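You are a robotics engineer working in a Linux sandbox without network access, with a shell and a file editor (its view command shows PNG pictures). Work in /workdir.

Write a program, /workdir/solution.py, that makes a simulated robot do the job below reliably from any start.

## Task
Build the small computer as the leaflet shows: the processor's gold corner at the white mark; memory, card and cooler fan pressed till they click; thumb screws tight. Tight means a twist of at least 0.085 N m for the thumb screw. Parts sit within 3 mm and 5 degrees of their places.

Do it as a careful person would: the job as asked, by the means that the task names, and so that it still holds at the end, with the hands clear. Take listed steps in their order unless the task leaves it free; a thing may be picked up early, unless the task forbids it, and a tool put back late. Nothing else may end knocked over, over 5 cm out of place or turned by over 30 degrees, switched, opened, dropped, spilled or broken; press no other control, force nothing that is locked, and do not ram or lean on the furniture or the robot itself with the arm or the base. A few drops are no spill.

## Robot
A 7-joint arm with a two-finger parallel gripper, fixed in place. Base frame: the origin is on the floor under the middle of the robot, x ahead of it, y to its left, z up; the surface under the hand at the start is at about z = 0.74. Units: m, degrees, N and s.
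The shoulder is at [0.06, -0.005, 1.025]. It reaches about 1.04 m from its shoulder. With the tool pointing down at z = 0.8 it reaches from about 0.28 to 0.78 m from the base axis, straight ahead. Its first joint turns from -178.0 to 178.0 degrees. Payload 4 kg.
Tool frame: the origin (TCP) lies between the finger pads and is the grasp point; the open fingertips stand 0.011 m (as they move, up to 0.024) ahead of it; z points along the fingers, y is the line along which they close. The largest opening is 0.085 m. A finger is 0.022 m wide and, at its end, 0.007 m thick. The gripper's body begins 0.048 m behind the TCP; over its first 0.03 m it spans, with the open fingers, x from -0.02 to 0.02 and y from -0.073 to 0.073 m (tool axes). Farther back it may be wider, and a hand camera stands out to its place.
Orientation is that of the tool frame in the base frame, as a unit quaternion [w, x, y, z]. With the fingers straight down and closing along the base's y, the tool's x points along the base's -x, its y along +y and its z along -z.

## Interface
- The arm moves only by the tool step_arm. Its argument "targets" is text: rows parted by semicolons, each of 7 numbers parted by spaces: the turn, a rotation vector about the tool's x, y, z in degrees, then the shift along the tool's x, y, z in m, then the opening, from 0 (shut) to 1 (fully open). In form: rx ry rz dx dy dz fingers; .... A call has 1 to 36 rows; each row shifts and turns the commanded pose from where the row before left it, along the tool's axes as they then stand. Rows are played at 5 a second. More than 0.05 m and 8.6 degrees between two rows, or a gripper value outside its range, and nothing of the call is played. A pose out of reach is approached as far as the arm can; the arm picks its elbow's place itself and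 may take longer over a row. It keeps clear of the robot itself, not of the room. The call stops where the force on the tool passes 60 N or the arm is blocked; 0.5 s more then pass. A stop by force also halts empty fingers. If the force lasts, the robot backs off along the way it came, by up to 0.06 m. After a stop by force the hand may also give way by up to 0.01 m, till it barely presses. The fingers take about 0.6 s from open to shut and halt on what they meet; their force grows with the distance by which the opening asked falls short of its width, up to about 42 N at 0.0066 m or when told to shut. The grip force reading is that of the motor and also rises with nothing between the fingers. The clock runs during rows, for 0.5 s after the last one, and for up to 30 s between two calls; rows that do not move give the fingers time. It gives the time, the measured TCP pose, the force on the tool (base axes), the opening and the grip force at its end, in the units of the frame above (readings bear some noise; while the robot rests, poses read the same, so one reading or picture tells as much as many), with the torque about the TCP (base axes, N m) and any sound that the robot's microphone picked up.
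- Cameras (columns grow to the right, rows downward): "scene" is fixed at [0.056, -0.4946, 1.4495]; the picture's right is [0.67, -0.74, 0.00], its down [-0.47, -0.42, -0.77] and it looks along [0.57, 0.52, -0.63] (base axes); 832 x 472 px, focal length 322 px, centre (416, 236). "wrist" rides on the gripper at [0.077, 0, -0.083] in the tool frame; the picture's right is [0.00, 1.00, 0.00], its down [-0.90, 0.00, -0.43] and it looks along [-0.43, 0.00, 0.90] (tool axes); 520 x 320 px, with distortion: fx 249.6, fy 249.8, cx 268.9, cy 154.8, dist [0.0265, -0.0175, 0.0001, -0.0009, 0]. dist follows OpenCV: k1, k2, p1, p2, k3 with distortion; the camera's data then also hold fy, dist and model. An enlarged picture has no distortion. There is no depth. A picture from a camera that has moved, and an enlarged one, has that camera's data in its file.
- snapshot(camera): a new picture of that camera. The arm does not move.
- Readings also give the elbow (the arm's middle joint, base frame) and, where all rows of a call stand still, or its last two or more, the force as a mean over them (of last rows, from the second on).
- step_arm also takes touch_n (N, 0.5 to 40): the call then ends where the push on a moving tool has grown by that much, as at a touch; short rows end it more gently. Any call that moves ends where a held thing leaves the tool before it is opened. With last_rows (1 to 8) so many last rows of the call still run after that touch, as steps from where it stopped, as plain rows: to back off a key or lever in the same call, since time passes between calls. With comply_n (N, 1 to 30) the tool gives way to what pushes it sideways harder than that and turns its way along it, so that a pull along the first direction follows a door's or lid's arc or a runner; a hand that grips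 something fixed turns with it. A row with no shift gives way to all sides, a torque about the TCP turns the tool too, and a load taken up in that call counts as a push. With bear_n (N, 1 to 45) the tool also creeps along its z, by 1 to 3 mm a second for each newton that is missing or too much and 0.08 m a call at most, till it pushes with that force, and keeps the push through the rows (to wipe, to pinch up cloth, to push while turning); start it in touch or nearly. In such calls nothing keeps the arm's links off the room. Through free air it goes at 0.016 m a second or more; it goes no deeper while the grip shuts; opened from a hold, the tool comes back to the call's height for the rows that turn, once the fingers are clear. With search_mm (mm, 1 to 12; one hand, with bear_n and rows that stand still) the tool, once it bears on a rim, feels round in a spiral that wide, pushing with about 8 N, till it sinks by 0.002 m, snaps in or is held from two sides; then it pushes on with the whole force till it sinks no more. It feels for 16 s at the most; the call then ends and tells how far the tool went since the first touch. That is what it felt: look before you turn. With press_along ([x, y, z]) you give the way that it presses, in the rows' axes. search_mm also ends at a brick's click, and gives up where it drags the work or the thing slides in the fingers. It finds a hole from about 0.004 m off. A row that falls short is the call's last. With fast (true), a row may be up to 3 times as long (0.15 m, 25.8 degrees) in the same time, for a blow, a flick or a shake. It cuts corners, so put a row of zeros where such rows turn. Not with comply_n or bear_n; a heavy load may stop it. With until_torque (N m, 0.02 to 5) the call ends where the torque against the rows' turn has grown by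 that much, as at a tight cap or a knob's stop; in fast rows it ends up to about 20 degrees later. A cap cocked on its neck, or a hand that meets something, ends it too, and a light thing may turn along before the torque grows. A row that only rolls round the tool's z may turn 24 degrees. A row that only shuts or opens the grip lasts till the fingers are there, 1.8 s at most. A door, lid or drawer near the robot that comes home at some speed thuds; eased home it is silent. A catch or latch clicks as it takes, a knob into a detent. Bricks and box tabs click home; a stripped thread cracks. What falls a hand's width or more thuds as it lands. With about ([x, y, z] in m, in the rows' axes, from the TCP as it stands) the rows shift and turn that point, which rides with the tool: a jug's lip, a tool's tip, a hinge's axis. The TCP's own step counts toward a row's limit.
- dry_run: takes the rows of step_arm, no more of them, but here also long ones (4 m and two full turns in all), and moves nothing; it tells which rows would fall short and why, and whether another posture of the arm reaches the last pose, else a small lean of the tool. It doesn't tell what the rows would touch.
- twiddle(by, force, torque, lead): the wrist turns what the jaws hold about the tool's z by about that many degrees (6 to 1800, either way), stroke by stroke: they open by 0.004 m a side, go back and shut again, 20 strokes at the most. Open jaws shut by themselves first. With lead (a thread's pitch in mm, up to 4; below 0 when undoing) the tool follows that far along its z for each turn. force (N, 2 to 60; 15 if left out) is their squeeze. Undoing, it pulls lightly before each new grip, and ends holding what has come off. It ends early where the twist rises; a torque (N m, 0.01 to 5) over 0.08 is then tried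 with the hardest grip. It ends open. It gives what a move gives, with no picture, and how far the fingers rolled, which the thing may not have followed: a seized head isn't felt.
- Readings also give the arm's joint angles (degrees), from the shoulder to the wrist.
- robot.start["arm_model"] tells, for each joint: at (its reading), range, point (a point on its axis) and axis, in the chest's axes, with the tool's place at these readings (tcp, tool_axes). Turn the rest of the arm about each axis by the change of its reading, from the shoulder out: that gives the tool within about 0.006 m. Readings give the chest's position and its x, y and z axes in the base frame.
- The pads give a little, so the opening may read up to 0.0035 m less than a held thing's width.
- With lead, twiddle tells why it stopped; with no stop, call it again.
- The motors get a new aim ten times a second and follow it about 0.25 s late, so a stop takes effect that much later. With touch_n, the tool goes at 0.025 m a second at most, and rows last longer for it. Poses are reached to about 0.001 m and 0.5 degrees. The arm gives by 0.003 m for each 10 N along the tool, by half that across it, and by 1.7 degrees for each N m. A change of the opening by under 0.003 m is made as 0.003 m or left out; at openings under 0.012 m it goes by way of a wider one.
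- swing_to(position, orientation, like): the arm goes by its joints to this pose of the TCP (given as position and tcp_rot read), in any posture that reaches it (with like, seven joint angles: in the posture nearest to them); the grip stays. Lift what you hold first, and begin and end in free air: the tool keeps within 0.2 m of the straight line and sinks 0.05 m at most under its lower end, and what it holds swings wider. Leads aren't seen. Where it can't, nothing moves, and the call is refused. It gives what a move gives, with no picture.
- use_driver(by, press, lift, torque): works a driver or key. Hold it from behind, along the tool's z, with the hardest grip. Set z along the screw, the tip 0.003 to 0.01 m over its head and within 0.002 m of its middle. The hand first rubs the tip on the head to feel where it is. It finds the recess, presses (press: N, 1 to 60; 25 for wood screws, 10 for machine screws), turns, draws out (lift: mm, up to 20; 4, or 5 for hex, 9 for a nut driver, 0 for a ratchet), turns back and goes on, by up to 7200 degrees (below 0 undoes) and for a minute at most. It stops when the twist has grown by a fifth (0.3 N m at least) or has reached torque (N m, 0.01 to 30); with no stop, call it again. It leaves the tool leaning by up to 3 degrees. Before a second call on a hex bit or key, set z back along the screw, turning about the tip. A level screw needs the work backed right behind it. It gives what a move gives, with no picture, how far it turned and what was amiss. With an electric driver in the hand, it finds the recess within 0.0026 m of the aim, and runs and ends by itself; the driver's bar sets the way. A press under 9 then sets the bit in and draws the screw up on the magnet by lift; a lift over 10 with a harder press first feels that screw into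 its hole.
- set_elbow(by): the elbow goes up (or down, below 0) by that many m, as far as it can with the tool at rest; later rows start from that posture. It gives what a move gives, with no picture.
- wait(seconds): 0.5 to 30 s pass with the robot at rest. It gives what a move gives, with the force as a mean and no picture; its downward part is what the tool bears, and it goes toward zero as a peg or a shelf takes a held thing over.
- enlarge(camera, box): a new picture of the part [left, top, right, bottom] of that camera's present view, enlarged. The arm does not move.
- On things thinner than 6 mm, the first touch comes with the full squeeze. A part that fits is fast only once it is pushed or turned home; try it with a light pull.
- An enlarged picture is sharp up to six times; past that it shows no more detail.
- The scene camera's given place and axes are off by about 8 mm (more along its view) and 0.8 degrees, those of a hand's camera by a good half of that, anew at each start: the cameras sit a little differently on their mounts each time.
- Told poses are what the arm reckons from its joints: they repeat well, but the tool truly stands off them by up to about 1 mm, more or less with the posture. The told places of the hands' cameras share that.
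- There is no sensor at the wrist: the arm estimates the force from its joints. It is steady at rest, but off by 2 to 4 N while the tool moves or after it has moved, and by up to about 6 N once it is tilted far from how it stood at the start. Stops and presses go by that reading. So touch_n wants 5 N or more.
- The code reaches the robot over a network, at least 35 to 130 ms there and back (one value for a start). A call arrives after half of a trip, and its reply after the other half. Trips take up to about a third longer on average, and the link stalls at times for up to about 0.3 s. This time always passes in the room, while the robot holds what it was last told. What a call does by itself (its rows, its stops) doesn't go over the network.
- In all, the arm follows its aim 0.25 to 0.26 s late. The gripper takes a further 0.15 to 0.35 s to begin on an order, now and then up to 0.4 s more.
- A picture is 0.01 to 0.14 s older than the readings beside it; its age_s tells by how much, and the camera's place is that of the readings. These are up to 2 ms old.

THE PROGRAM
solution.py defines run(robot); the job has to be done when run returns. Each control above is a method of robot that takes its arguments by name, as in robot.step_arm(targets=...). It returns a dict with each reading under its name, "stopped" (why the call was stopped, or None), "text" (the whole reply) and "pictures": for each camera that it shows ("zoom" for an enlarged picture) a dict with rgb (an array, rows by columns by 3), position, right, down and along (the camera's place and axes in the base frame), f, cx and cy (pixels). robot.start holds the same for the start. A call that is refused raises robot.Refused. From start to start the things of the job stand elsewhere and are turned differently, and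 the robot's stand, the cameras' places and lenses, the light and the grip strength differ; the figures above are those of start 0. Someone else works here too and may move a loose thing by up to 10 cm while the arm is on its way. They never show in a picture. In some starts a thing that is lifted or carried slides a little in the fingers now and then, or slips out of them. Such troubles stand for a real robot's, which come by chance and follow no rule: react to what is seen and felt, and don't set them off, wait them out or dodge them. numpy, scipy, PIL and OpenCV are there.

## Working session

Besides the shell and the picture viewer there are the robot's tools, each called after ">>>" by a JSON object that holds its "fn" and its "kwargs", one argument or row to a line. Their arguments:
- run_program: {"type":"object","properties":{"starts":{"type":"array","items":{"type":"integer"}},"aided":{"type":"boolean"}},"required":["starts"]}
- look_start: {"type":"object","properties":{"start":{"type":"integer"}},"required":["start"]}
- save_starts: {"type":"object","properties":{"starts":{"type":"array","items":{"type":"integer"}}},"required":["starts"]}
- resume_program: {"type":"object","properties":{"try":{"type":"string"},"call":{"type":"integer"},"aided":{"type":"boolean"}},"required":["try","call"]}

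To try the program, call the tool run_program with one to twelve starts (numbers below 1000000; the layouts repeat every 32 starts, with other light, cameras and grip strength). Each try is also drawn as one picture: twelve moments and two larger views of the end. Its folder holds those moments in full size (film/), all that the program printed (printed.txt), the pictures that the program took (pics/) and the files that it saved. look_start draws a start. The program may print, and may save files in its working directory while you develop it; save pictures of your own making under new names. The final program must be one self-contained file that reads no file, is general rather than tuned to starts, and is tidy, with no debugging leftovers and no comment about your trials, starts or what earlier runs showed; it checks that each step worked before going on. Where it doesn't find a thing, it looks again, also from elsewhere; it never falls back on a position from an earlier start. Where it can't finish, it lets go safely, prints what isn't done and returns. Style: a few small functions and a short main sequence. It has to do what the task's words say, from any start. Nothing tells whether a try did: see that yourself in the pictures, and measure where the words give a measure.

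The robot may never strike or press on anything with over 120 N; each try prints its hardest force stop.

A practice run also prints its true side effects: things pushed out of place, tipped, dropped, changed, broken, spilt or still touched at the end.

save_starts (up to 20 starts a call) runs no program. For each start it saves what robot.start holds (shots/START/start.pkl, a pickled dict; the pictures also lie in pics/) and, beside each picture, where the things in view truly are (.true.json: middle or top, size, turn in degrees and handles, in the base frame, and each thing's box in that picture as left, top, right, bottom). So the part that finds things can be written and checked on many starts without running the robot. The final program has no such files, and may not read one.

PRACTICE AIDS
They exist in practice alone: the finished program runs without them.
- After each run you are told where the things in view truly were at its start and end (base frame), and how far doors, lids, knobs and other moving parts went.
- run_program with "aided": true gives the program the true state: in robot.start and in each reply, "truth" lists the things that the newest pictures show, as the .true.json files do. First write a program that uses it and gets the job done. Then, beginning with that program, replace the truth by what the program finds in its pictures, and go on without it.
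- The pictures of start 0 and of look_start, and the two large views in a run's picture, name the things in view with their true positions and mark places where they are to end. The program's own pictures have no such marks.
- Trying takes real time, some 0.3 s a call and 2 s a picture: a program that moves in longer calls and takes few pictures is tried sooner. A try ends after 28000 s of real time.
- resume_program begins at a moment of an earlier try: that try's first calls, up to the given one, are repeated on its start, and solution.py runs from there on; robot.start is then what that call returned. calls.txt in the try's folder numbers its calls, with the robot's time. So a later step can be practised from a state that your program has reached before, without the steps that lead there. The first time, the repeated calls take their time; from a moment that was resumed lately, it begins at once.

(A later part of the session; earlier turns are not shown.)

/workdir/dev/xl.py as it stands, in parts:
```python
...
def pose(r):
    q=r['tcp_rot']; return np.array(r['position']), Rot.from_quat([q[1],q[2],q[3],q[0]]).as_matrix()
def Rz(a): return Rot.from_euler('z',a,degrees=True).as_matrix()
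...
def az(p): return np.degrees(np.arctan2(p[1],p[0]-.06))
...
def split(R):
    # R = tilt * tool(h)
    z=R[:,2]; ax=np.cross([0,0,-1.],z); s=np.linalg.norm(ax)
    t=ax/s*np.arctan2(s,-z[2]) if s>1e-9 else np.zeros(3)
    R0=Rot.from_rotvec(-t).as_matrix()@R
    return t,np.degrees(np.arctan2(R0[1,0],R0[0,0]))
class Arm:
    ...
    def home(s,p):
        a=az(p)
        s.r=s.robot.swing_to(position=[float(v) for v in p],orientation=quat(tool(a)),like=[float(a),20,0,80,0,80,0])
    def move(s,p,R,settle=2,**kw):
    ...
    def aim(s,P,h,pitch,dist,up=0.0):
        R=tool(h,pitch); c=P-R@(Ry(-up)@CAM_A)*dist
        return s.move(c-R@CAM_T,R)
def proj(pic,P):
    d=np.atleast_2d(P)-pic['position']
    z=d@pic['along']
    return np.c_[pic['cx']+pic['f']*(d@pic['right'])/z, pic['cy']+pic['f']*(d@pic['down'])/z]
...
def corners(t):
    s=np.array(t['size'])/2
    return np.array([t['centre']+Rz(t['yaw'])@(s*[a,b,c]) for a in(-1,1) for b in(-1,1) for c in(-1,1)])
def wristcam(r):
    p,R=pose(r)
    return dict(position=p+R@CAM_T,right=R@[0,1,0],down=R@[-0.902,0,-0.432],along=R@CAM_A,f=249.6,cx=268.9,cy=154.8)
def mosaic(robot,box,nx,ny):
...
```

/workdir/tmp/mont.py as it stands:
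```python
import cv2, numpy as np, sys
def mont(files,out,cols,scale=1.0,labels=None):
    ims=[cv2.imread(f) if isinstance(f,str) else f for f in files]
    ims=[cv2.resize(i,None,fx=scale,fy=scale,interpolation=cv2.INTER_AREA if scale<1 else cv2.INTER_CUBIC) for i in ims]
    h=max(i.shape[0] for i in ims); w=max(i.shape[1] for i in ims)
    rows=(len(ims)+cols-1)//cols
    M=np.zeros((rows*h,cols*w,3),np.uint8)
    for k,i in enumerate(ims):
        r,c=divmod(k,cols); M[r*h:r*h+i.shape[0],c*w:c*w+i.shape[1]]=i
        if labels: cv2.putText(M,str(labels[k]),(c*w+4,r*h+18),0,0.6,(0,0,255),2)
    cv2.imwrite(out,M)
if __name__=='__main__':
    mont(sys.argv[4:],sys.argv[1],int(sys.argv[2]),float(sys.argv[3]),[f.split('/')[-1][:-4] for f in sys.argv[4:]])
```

View /workdir/tmp/v02.png

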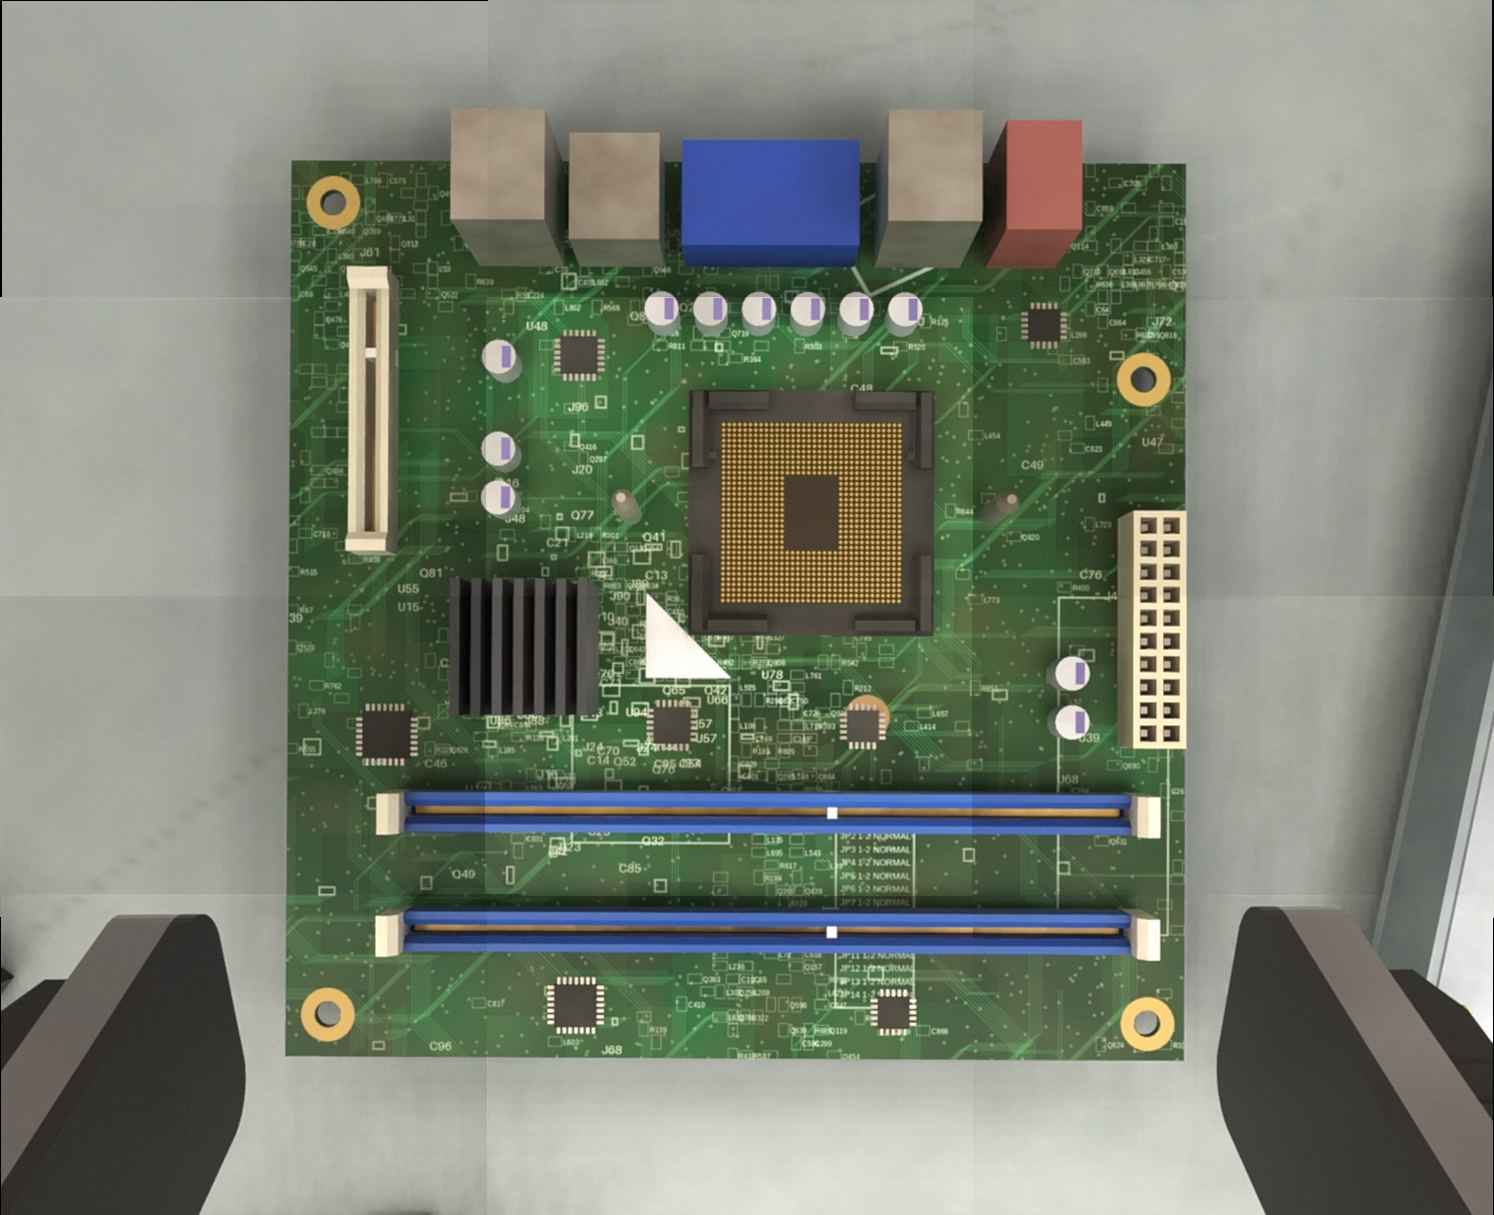

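View /workdir/tmp/v03.png

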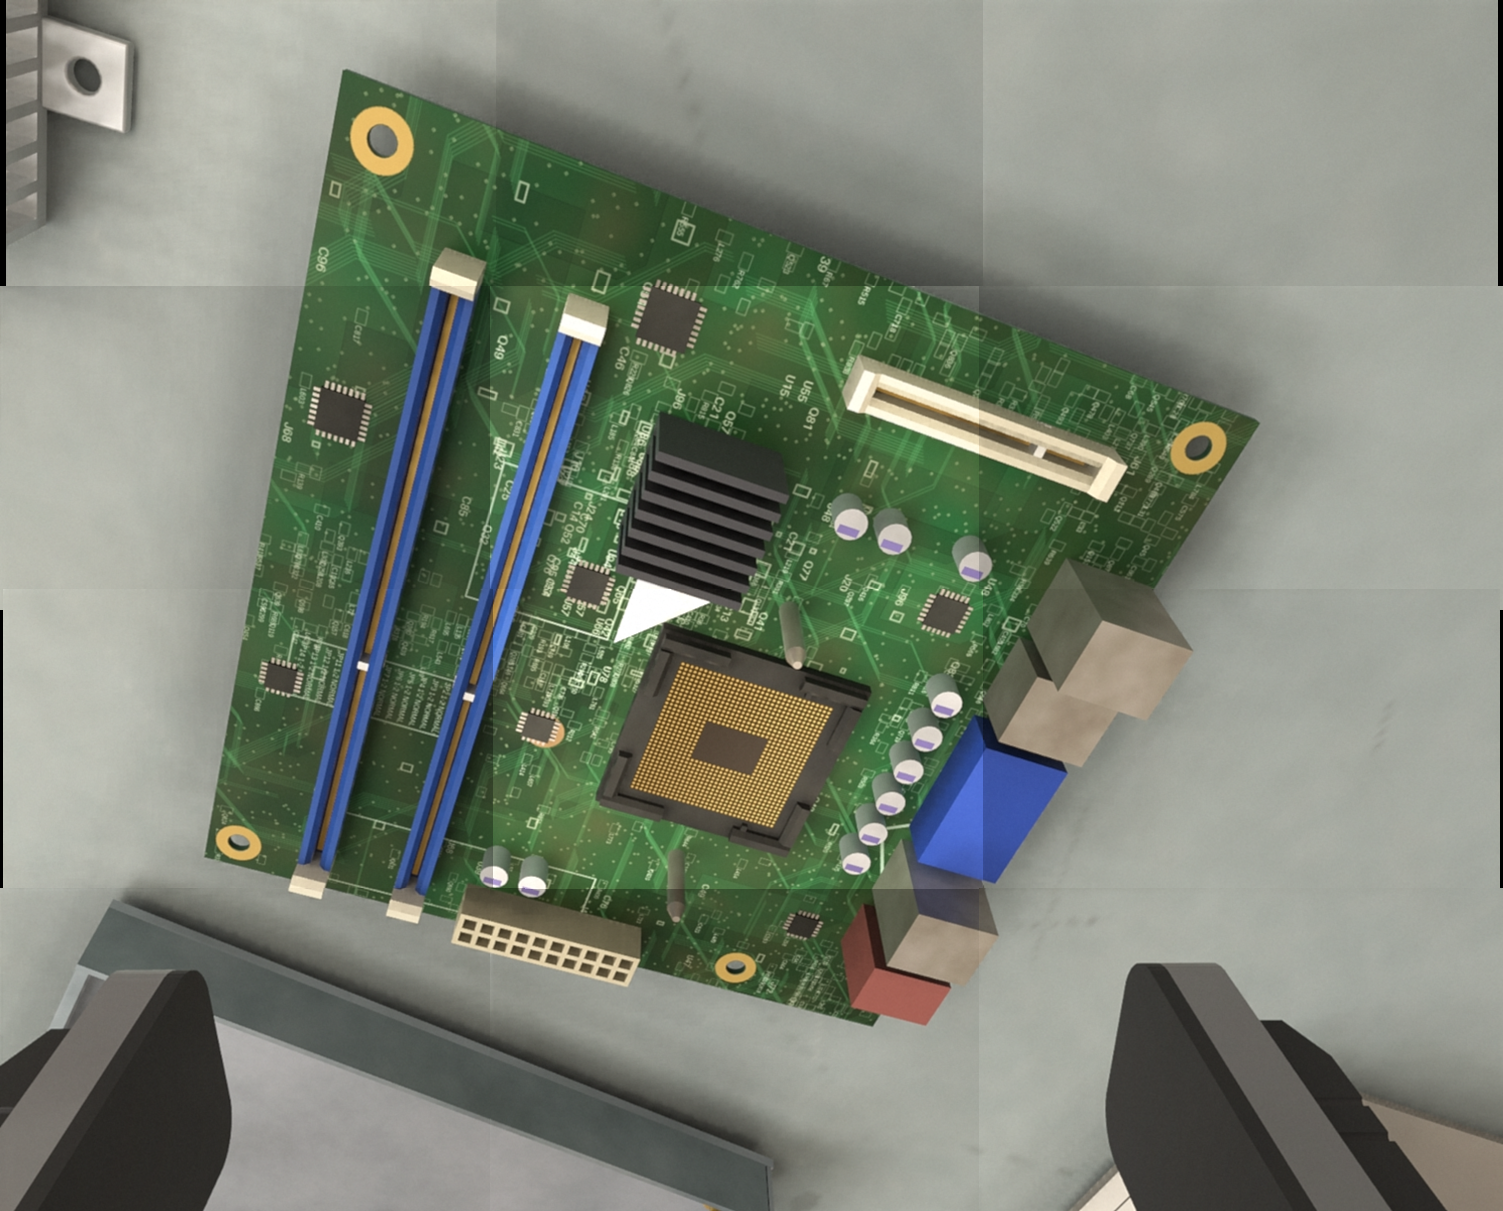

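```bash
cd /workdir && python3 -c "
import sys,pickle; sys.path.insert(0,'tmp')
from mont import *
def fit(i,w,h):
    im=cv2.imread(f'tmp/v{i:02d}.png'); s=min(w/im.shape[1],h/im.shape[0]); return cv2.resize(im,None,fx=s,fy=s,interpolation=cv2.INTER_AREA)
def M(ids,out,w=640,h=400,c=3): mont([fit(i,w,h) for i in ids],out,c,1.0,ids)
M([5,7,8,15,17,18,20,22,23],'tmp/m.png')
M([10,11,12,13,14,25,26,27,29],'tmp/m2.png')
"
```

```text
(no output)
```

View /workdir/tmp/m.png

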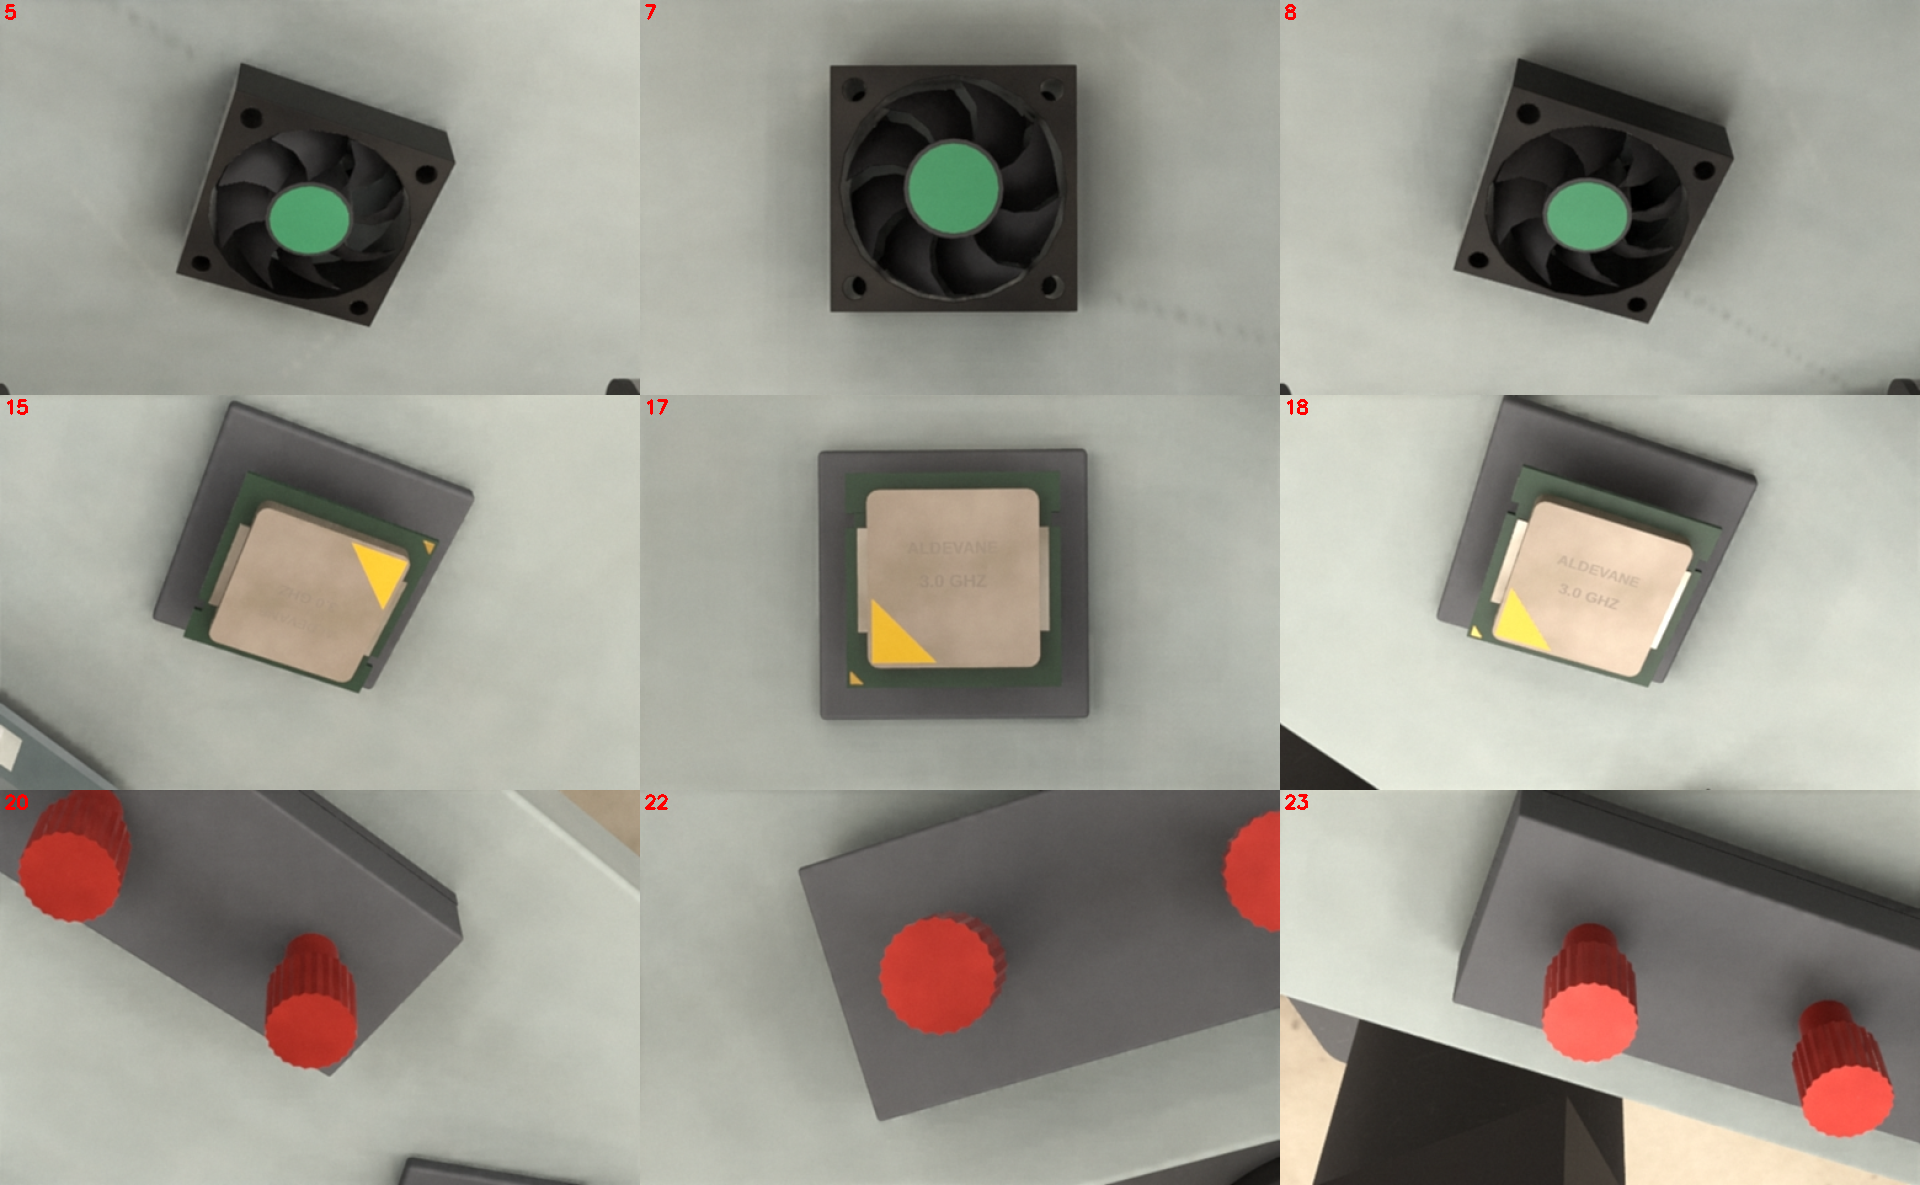

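View /workdir/tmp/m2.png

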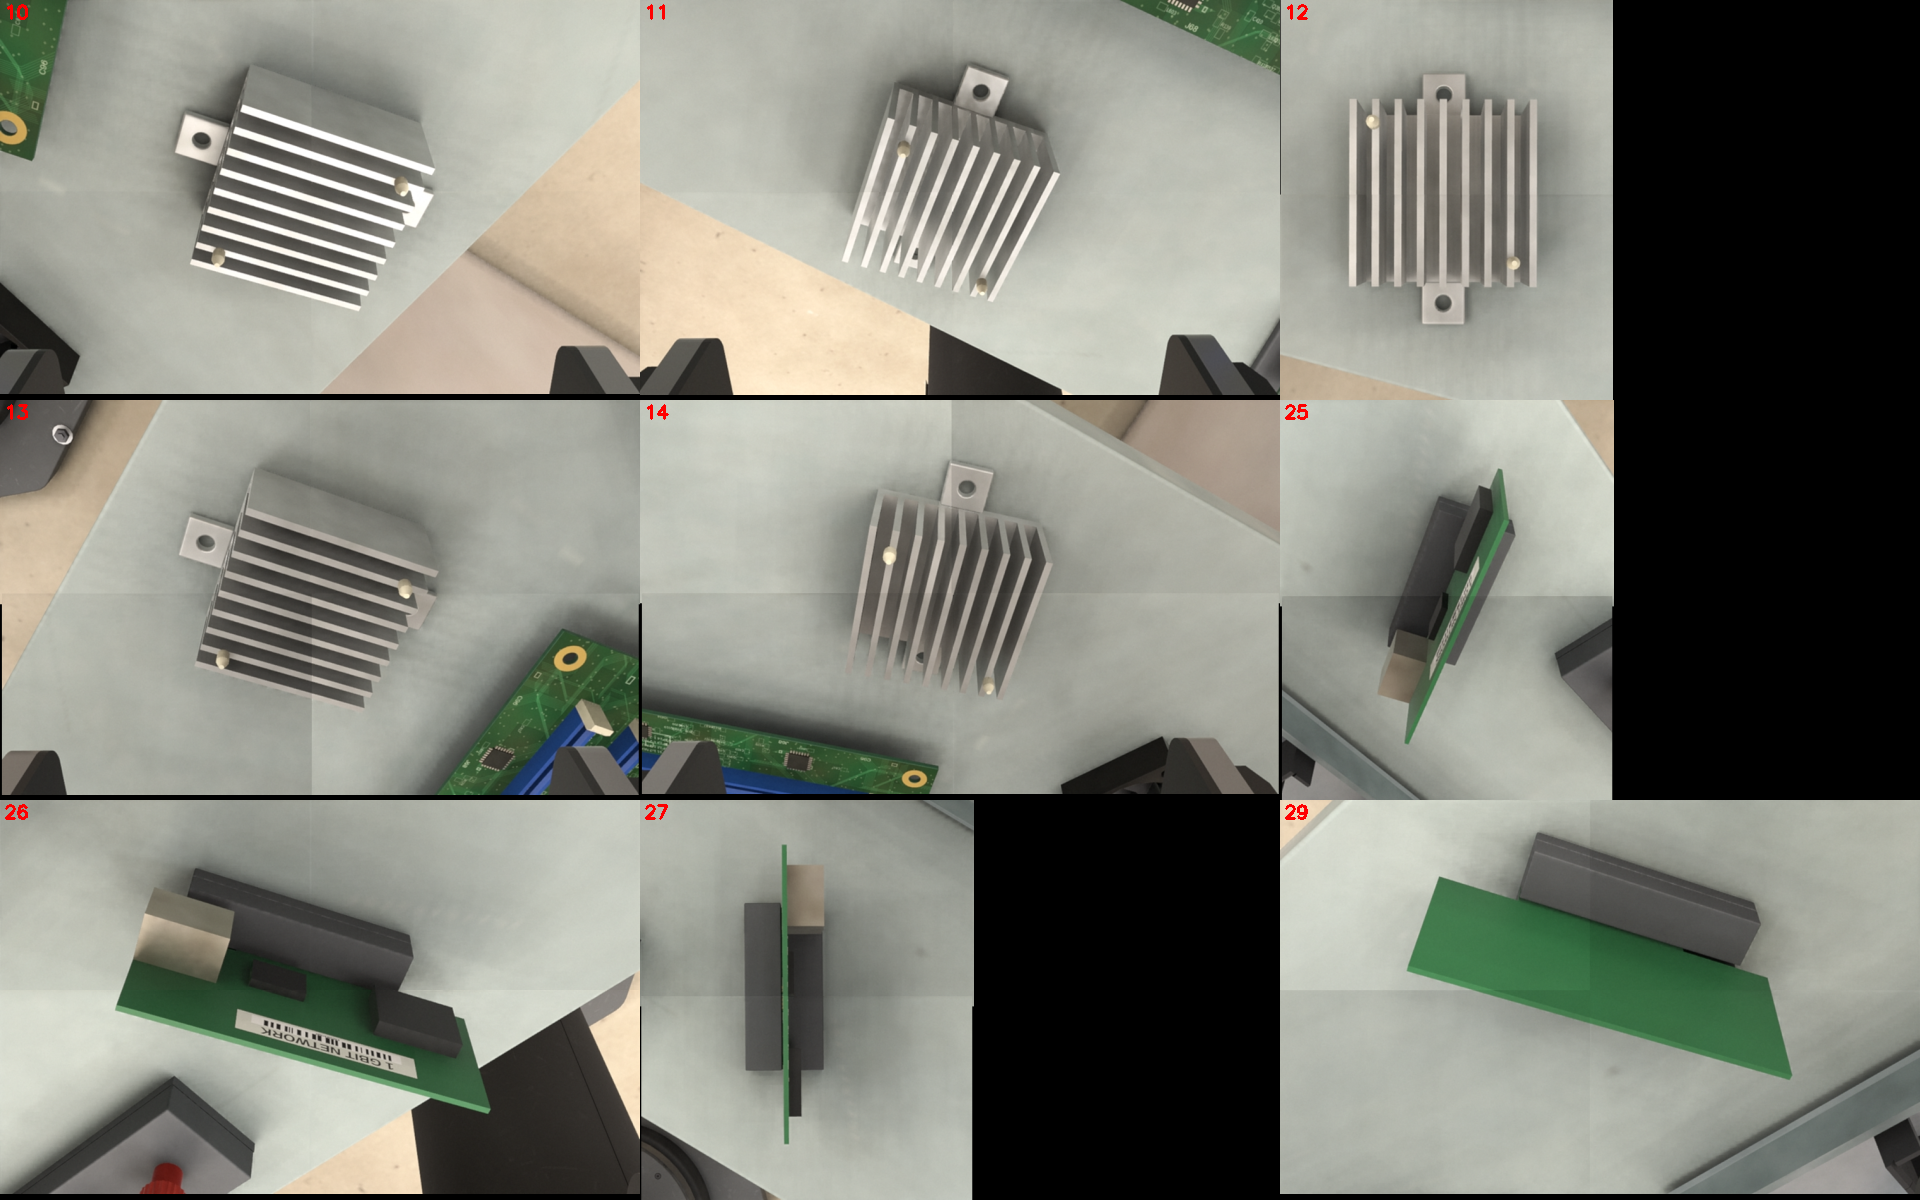

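```bash
cd /workdir && cat > tmp/mm.py <<'E'
import sys; sys.path.insert(0,'/workdir/tmp')
from mont import *
def fit(im,w,h):
    if isinstance(im,int): im=cv2.imread(f'/workdir/tmp/v{im:02d}.png')
    if isinstance(im,str): im=cv2.imread(im)
    s=min(w/im.shape[1],h/im.shape[0]); return cv2.resize(im,None,fx=s,fy=s,interpolation=cv2.INTER_AREA if s<1 else cv2.INTER_CUBIC)
def M(ids,out='/workdir/tmp/m.png',w=640,h=400,c=3,labels=None): mont([fit(i,w,h) for i in ids],out,c,1.0,labels or [i if isinstance(i,int) else (i.split('/')[-1][:-4] if isinstance(i,str) else k) for k,i in enumerate(ids)])
E
python3 -c "
import sys; sys.path.insert(0,'tmp')
from mm import *
M([30,32,33,36,37,38,40,41,43],'tmp/m.png')
M([45,46,47,49,50,51,52,53,54],'tmp/m2.png')
"
```

```text
(no output)
```

View /workdir/tmp/m.png

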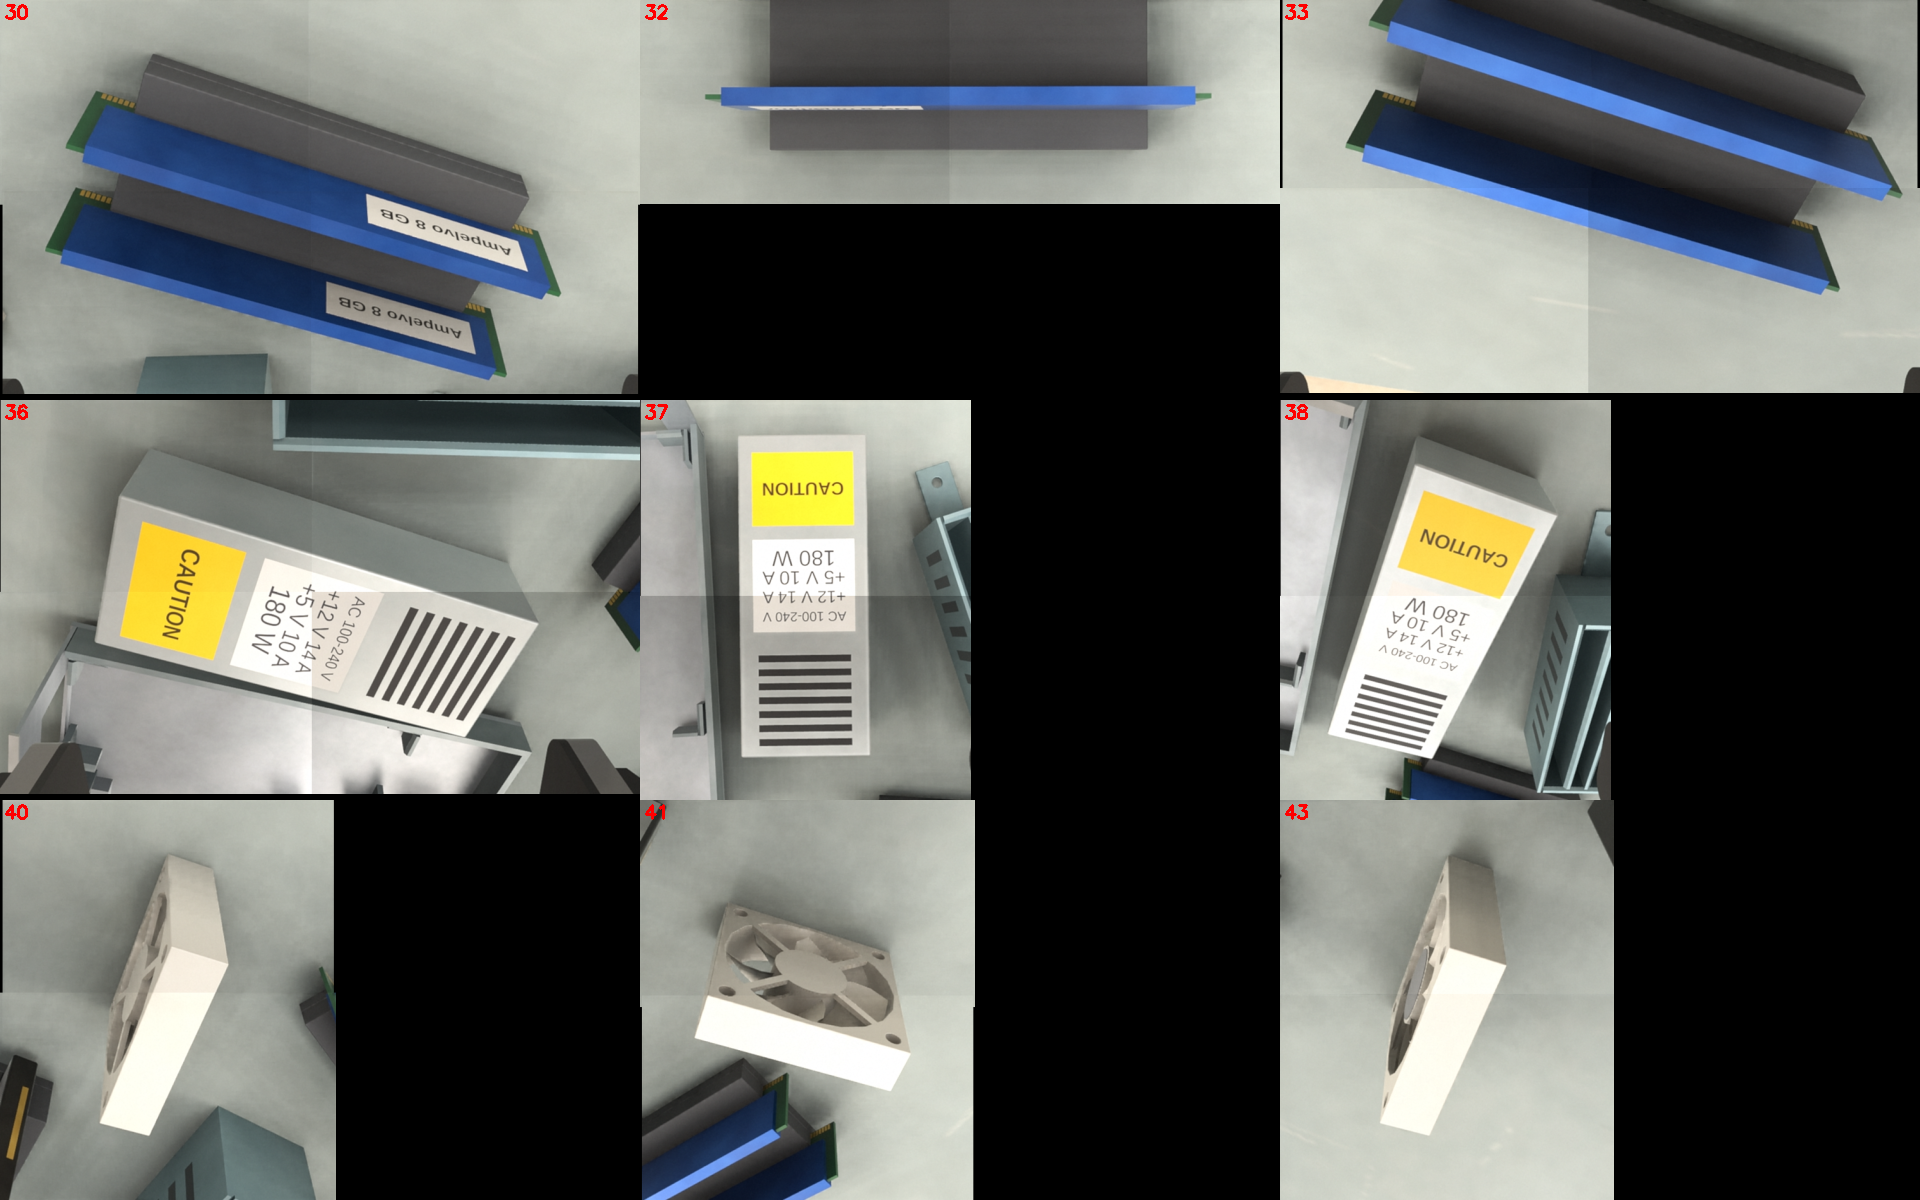

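View /workdir/tmp/m2.png

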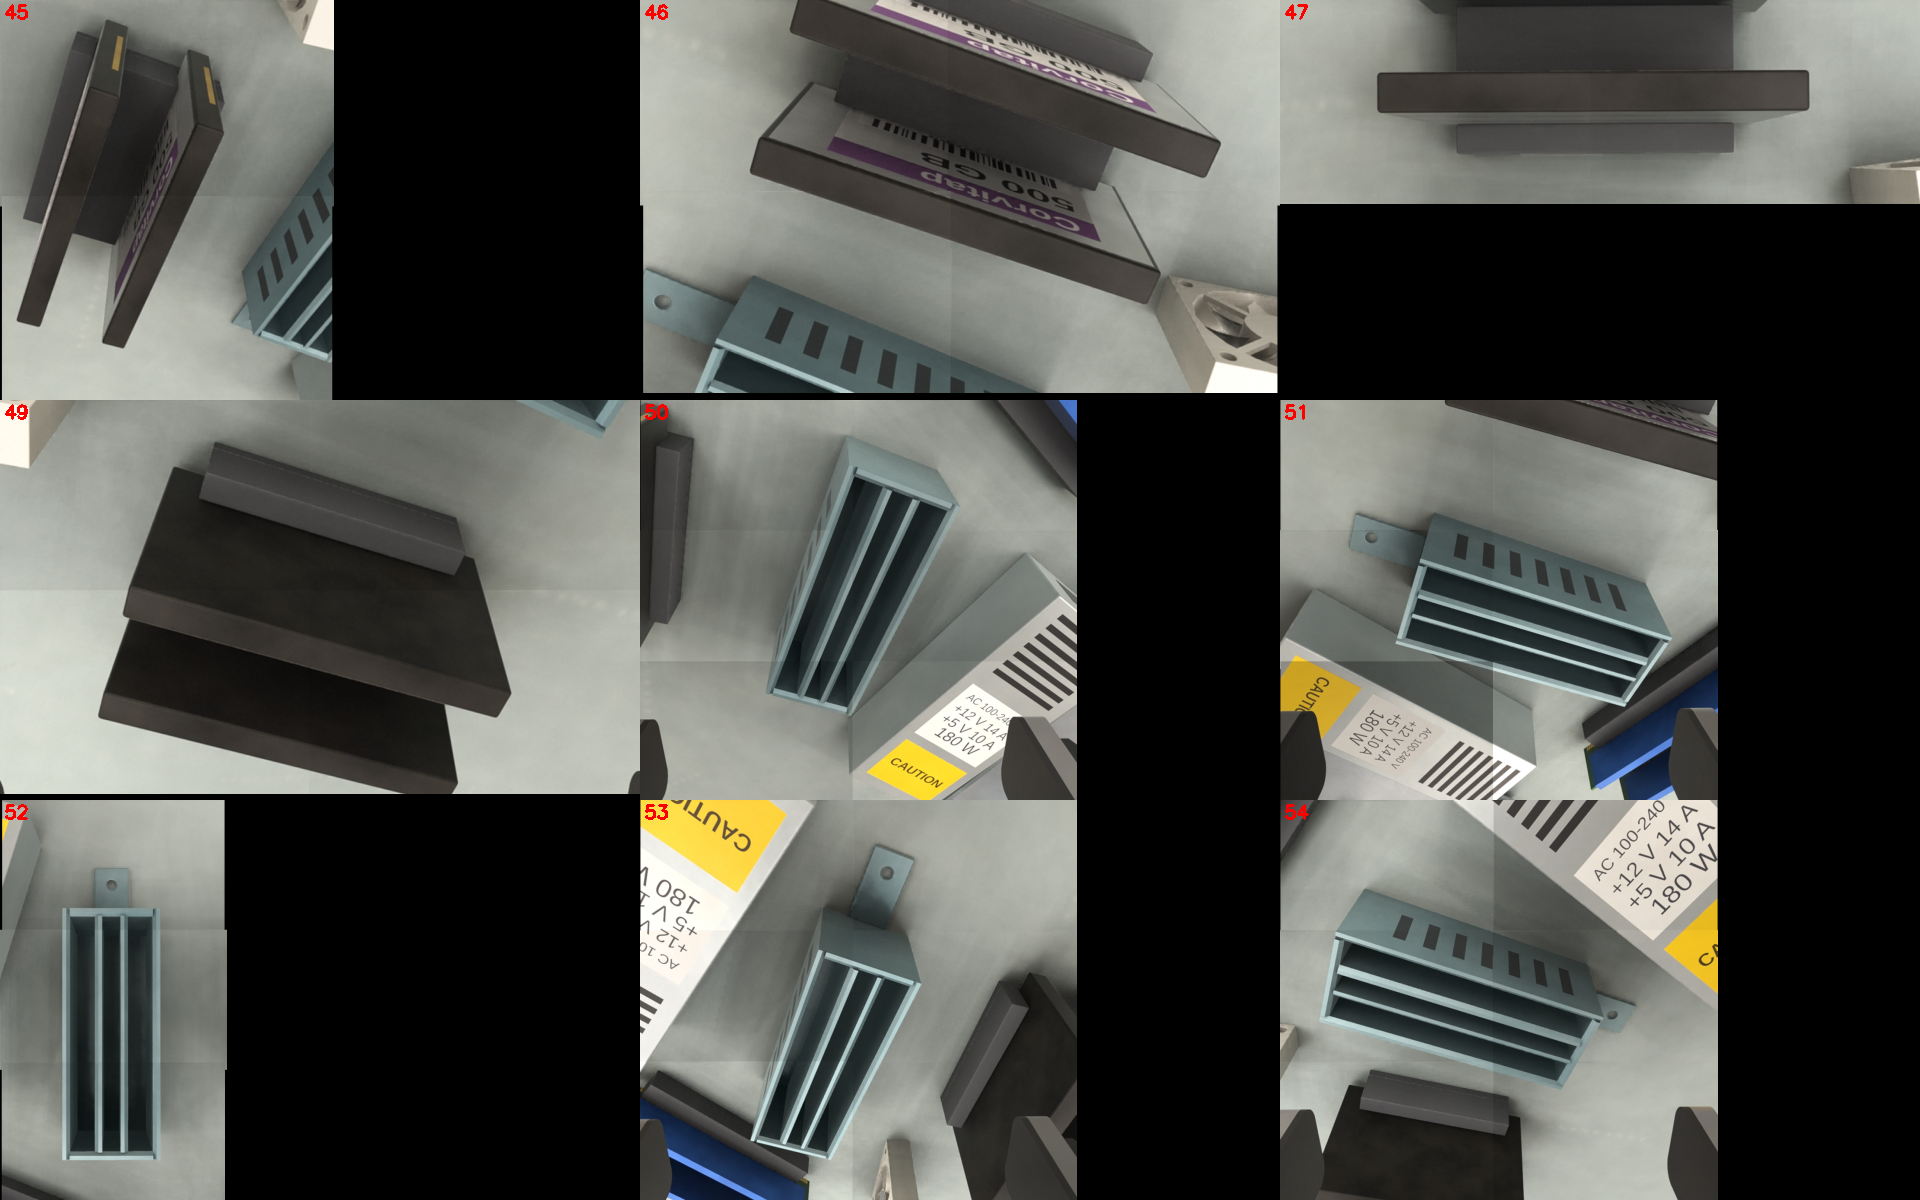

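```bash
cd /workdir
cat > solution.py <<'E'
import sys,json; sys.path.insert(0,'/workdir/dev')
from xl import *
def run(robot):
    A=Arm(robot)
    A.home(np.array([0.36,0.36,1.1]))
    A.aim(np.array([0.39,0.42,.76]),46,25.6,.45)
    r=robot.snapshot(camera='wrist'); T={t['name']:t for t in r['truth']}
    t=T['small computer case']; print(t)
    out=[]
    P0=np.array(t['centre']); P0[2]=.75; y=t['yaw']; a=az(P0)
    for off,h,pitch,d,nx,ny in [((-.07,0),y+90,25.6,.27,3,4),((.075,0),y+90,25.6,.27,3,4),((.075,0),y+150,-5,.27,3,4),((.075,0),y+235,-15,.27,3,4),((-.07,0),y+235,-15,.27,3,4),((.075,0),y+20,-10,.27,3,4),((.075,0),y-55,-15,.27,3,4),((-.07,0),y-55,-15,.27,3,4)]:
        P=P0+Rz(y)@[*off,0]
        A.aim(P,h,pitch,d,up=-3)
        uv=proj(wristcam(A.r),corners(dict(centre=P+[0,0,.01],size=[.17,.2,.04],yaw=y))); m=5
        v=mosaic(robot,[*(uv.min(0)-m),*(uv.max(0)+m)],nx,ny)
        v.update(name='case',thing=t,tcp=pose(A.r),joints=A.r['joint angles']); out.append(v)
        print(round(h),pitch,A.r['joint angles'],v['rgb'].shape,round(v['f']))
    p,R=pose(A.r); A.move(p+[0,0,0.1],R)
    P=P0+Rz(y)@[0,.22,.1]
    A.aim(P,y-70,-30,.33)
    v=mosaic(robot,[90,30,450,260],4,4); v.update(name='leaflet'); out.append(v)
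    pickle.dump(out,open('views.pkl','wb'))
E
```

```text
(no output)
```

>>> {"fn": "run_program", "kwargs": {
  "starts": [15],
  "aided": true
}}

```text
start 15: the program ran to its end; ended at 49 s after 125 calls; force stops 0; side effects: none; picture: runs/007_start15/film.png
truly, at the start (base frame, m): small mainboard middle [0.177, 0.602, 0.768], turned -33.0 degrees; new processor middle [0.177, 0.384, 0.756], turned -19.0 degrees; small heatsink middle [0.033, 0.502, 0.757], turned 60.0 degrees; slim power unit middle [0.549, 0.271, 0.761], turned 132.0 degrees; twin drive cage middle [0.61, 0.207, 0.763], turned 150.0 degrees; small hard drive middle [0.685, 0.156, 0.78], turned -25.0 degrees; small hard drive middle [0.715, 0.142, 0.78], turned -25.0 degrees; white case fan middle [0.618, 0.066, 0.77], turned -108.0 degrees; thumb screw middle [0.205, 0.294, 0.763], turned -44.0 degrees; thumb screw middle [0.235, 0.265, 0.763], turned -44.0 degrees; thumb screw middle [0.265, 0.236, 0.763], turned -44.0 degrees; cooler fan middle [-0.016, 0.635, 0.747], turned -70.0 degrees; blue memory module middle [0.498, 0.104, 0.76], turned -52.0 degrees; blue memory module middle [0.523, 0.123, 0.76], turned -52.0 degrees; network card middle [0.344, 0.197, 0.769], turned -14.0 degrees; memory stand middle [0.511, 0.114, 0.746], turned -52.0 degrees
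truly, at the end (base frame, m): small mainboard middle [0.177, 0.602, 0.768], turned -33.0 degrees; new processor middle [0.177, 0.384, 0.756], turned -19.0 degrees; small heatsink middle [0.033, 0.502, 0.757], turned 60.0 degrees; slim power unit middle [0.549, 0.271, 0.761], turned 132.0 degrees; twin drive cage middle [0.61, 0.207, 0.763], turned 150.0 degrees; small hard drive middle [0.685, 0.156, 0.78], turned -25.0 degrees; small hard drive middle [0.715, 0.142, 0.78], turned -25.0 degrees; white case fan middle [0.618, 0.066, 0.77], turned -108.0 degrees; thumb screw middle [0.205, 0.294, 0.763], turned -44.0 degrees; thumb screw middle [0.235, 0.265, 0.763], turned -44.0 degrees; thumb screw middle [0.265, 0.236, 0.763], turned -44.0 degrees; cooler fan middle [-0.016, 0.635, 0.747], turned -70.0 degrees; network card middle [0.344, 0.197, 0.769], turned -14.0 degrees; small computer case middle [0.398, 0.407, 0.775], turned -45.0 degrees; leaflet middle [0.57, 0.672, 0.873], turned -37.0 degrees; card stand middle [0.339, 0.204, 0.746], turned 76.0 degrees
{'name': 'small computer case', 'centre': [0.398, 0.407, 0.775], 'size': [0.316, 0.198, 0.07], 'yaw': -45.0, 'tilt': 0, 'foot_top_z': [0.74, 0.81]}
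45 25.6 [67.5, 20.8, 4.8, 115.6, 18.7, 20.4, -34.5] (1216, 1494, 3) 1369
45 25.6 [30.9, 19.4, -12.1, 118.8, 8.6, 16.9, -4.4] (1216, 1493, 3) 1363
105 -5 [35.5, 42.7, -24.5, 72.6, 21.3, 71.7, 42.8] (1222, 1497, 3) 1238
190 -15 [23.3, 31.0, -42.9, 105.5, 44.0, 49.3, 100.9] (1211, 1501, 3) 1268
190 -15 [45.2, 35.7, -41.2, 97.2, 44.7, 57.9, 84.7] (1211, 1501, 3) 1263
-25 -10 [33.3, 42.7, 2.7, 69.6, -10.5, 73.2, -53.2] (1216, 1494, 3) 1370
-100 -15 [41.6, 25.6, 17.2, 105.3, -28.5, 44.6, -107.1] (1211, 1504, 3) 1268
-100 -15 [62.7, 24.2, 17.6, 107.9, -24.6, 38.8, -129.0] (1211, 1501, 3) 1263
```

```bash
cd /workdir && python3 -c "
import sys,pickle; sys.path.insert(0,'tmp')
from mm import *
V=pickle.load(open('runs/007_start15/views.pkl','rb'))
for i,v in enumerate(V):
    cv2.imwrite(f'tmp/v{i+55:02d}.png',v['rgb'][...,::-1])
M([55,56,57,58],w=1000,h=810,c=2)
cv2.imwrite('tmp/m2.png',cv2.imread('tmp/v63.png')[::-1,::-1])
"
```

```text
(no output)
```

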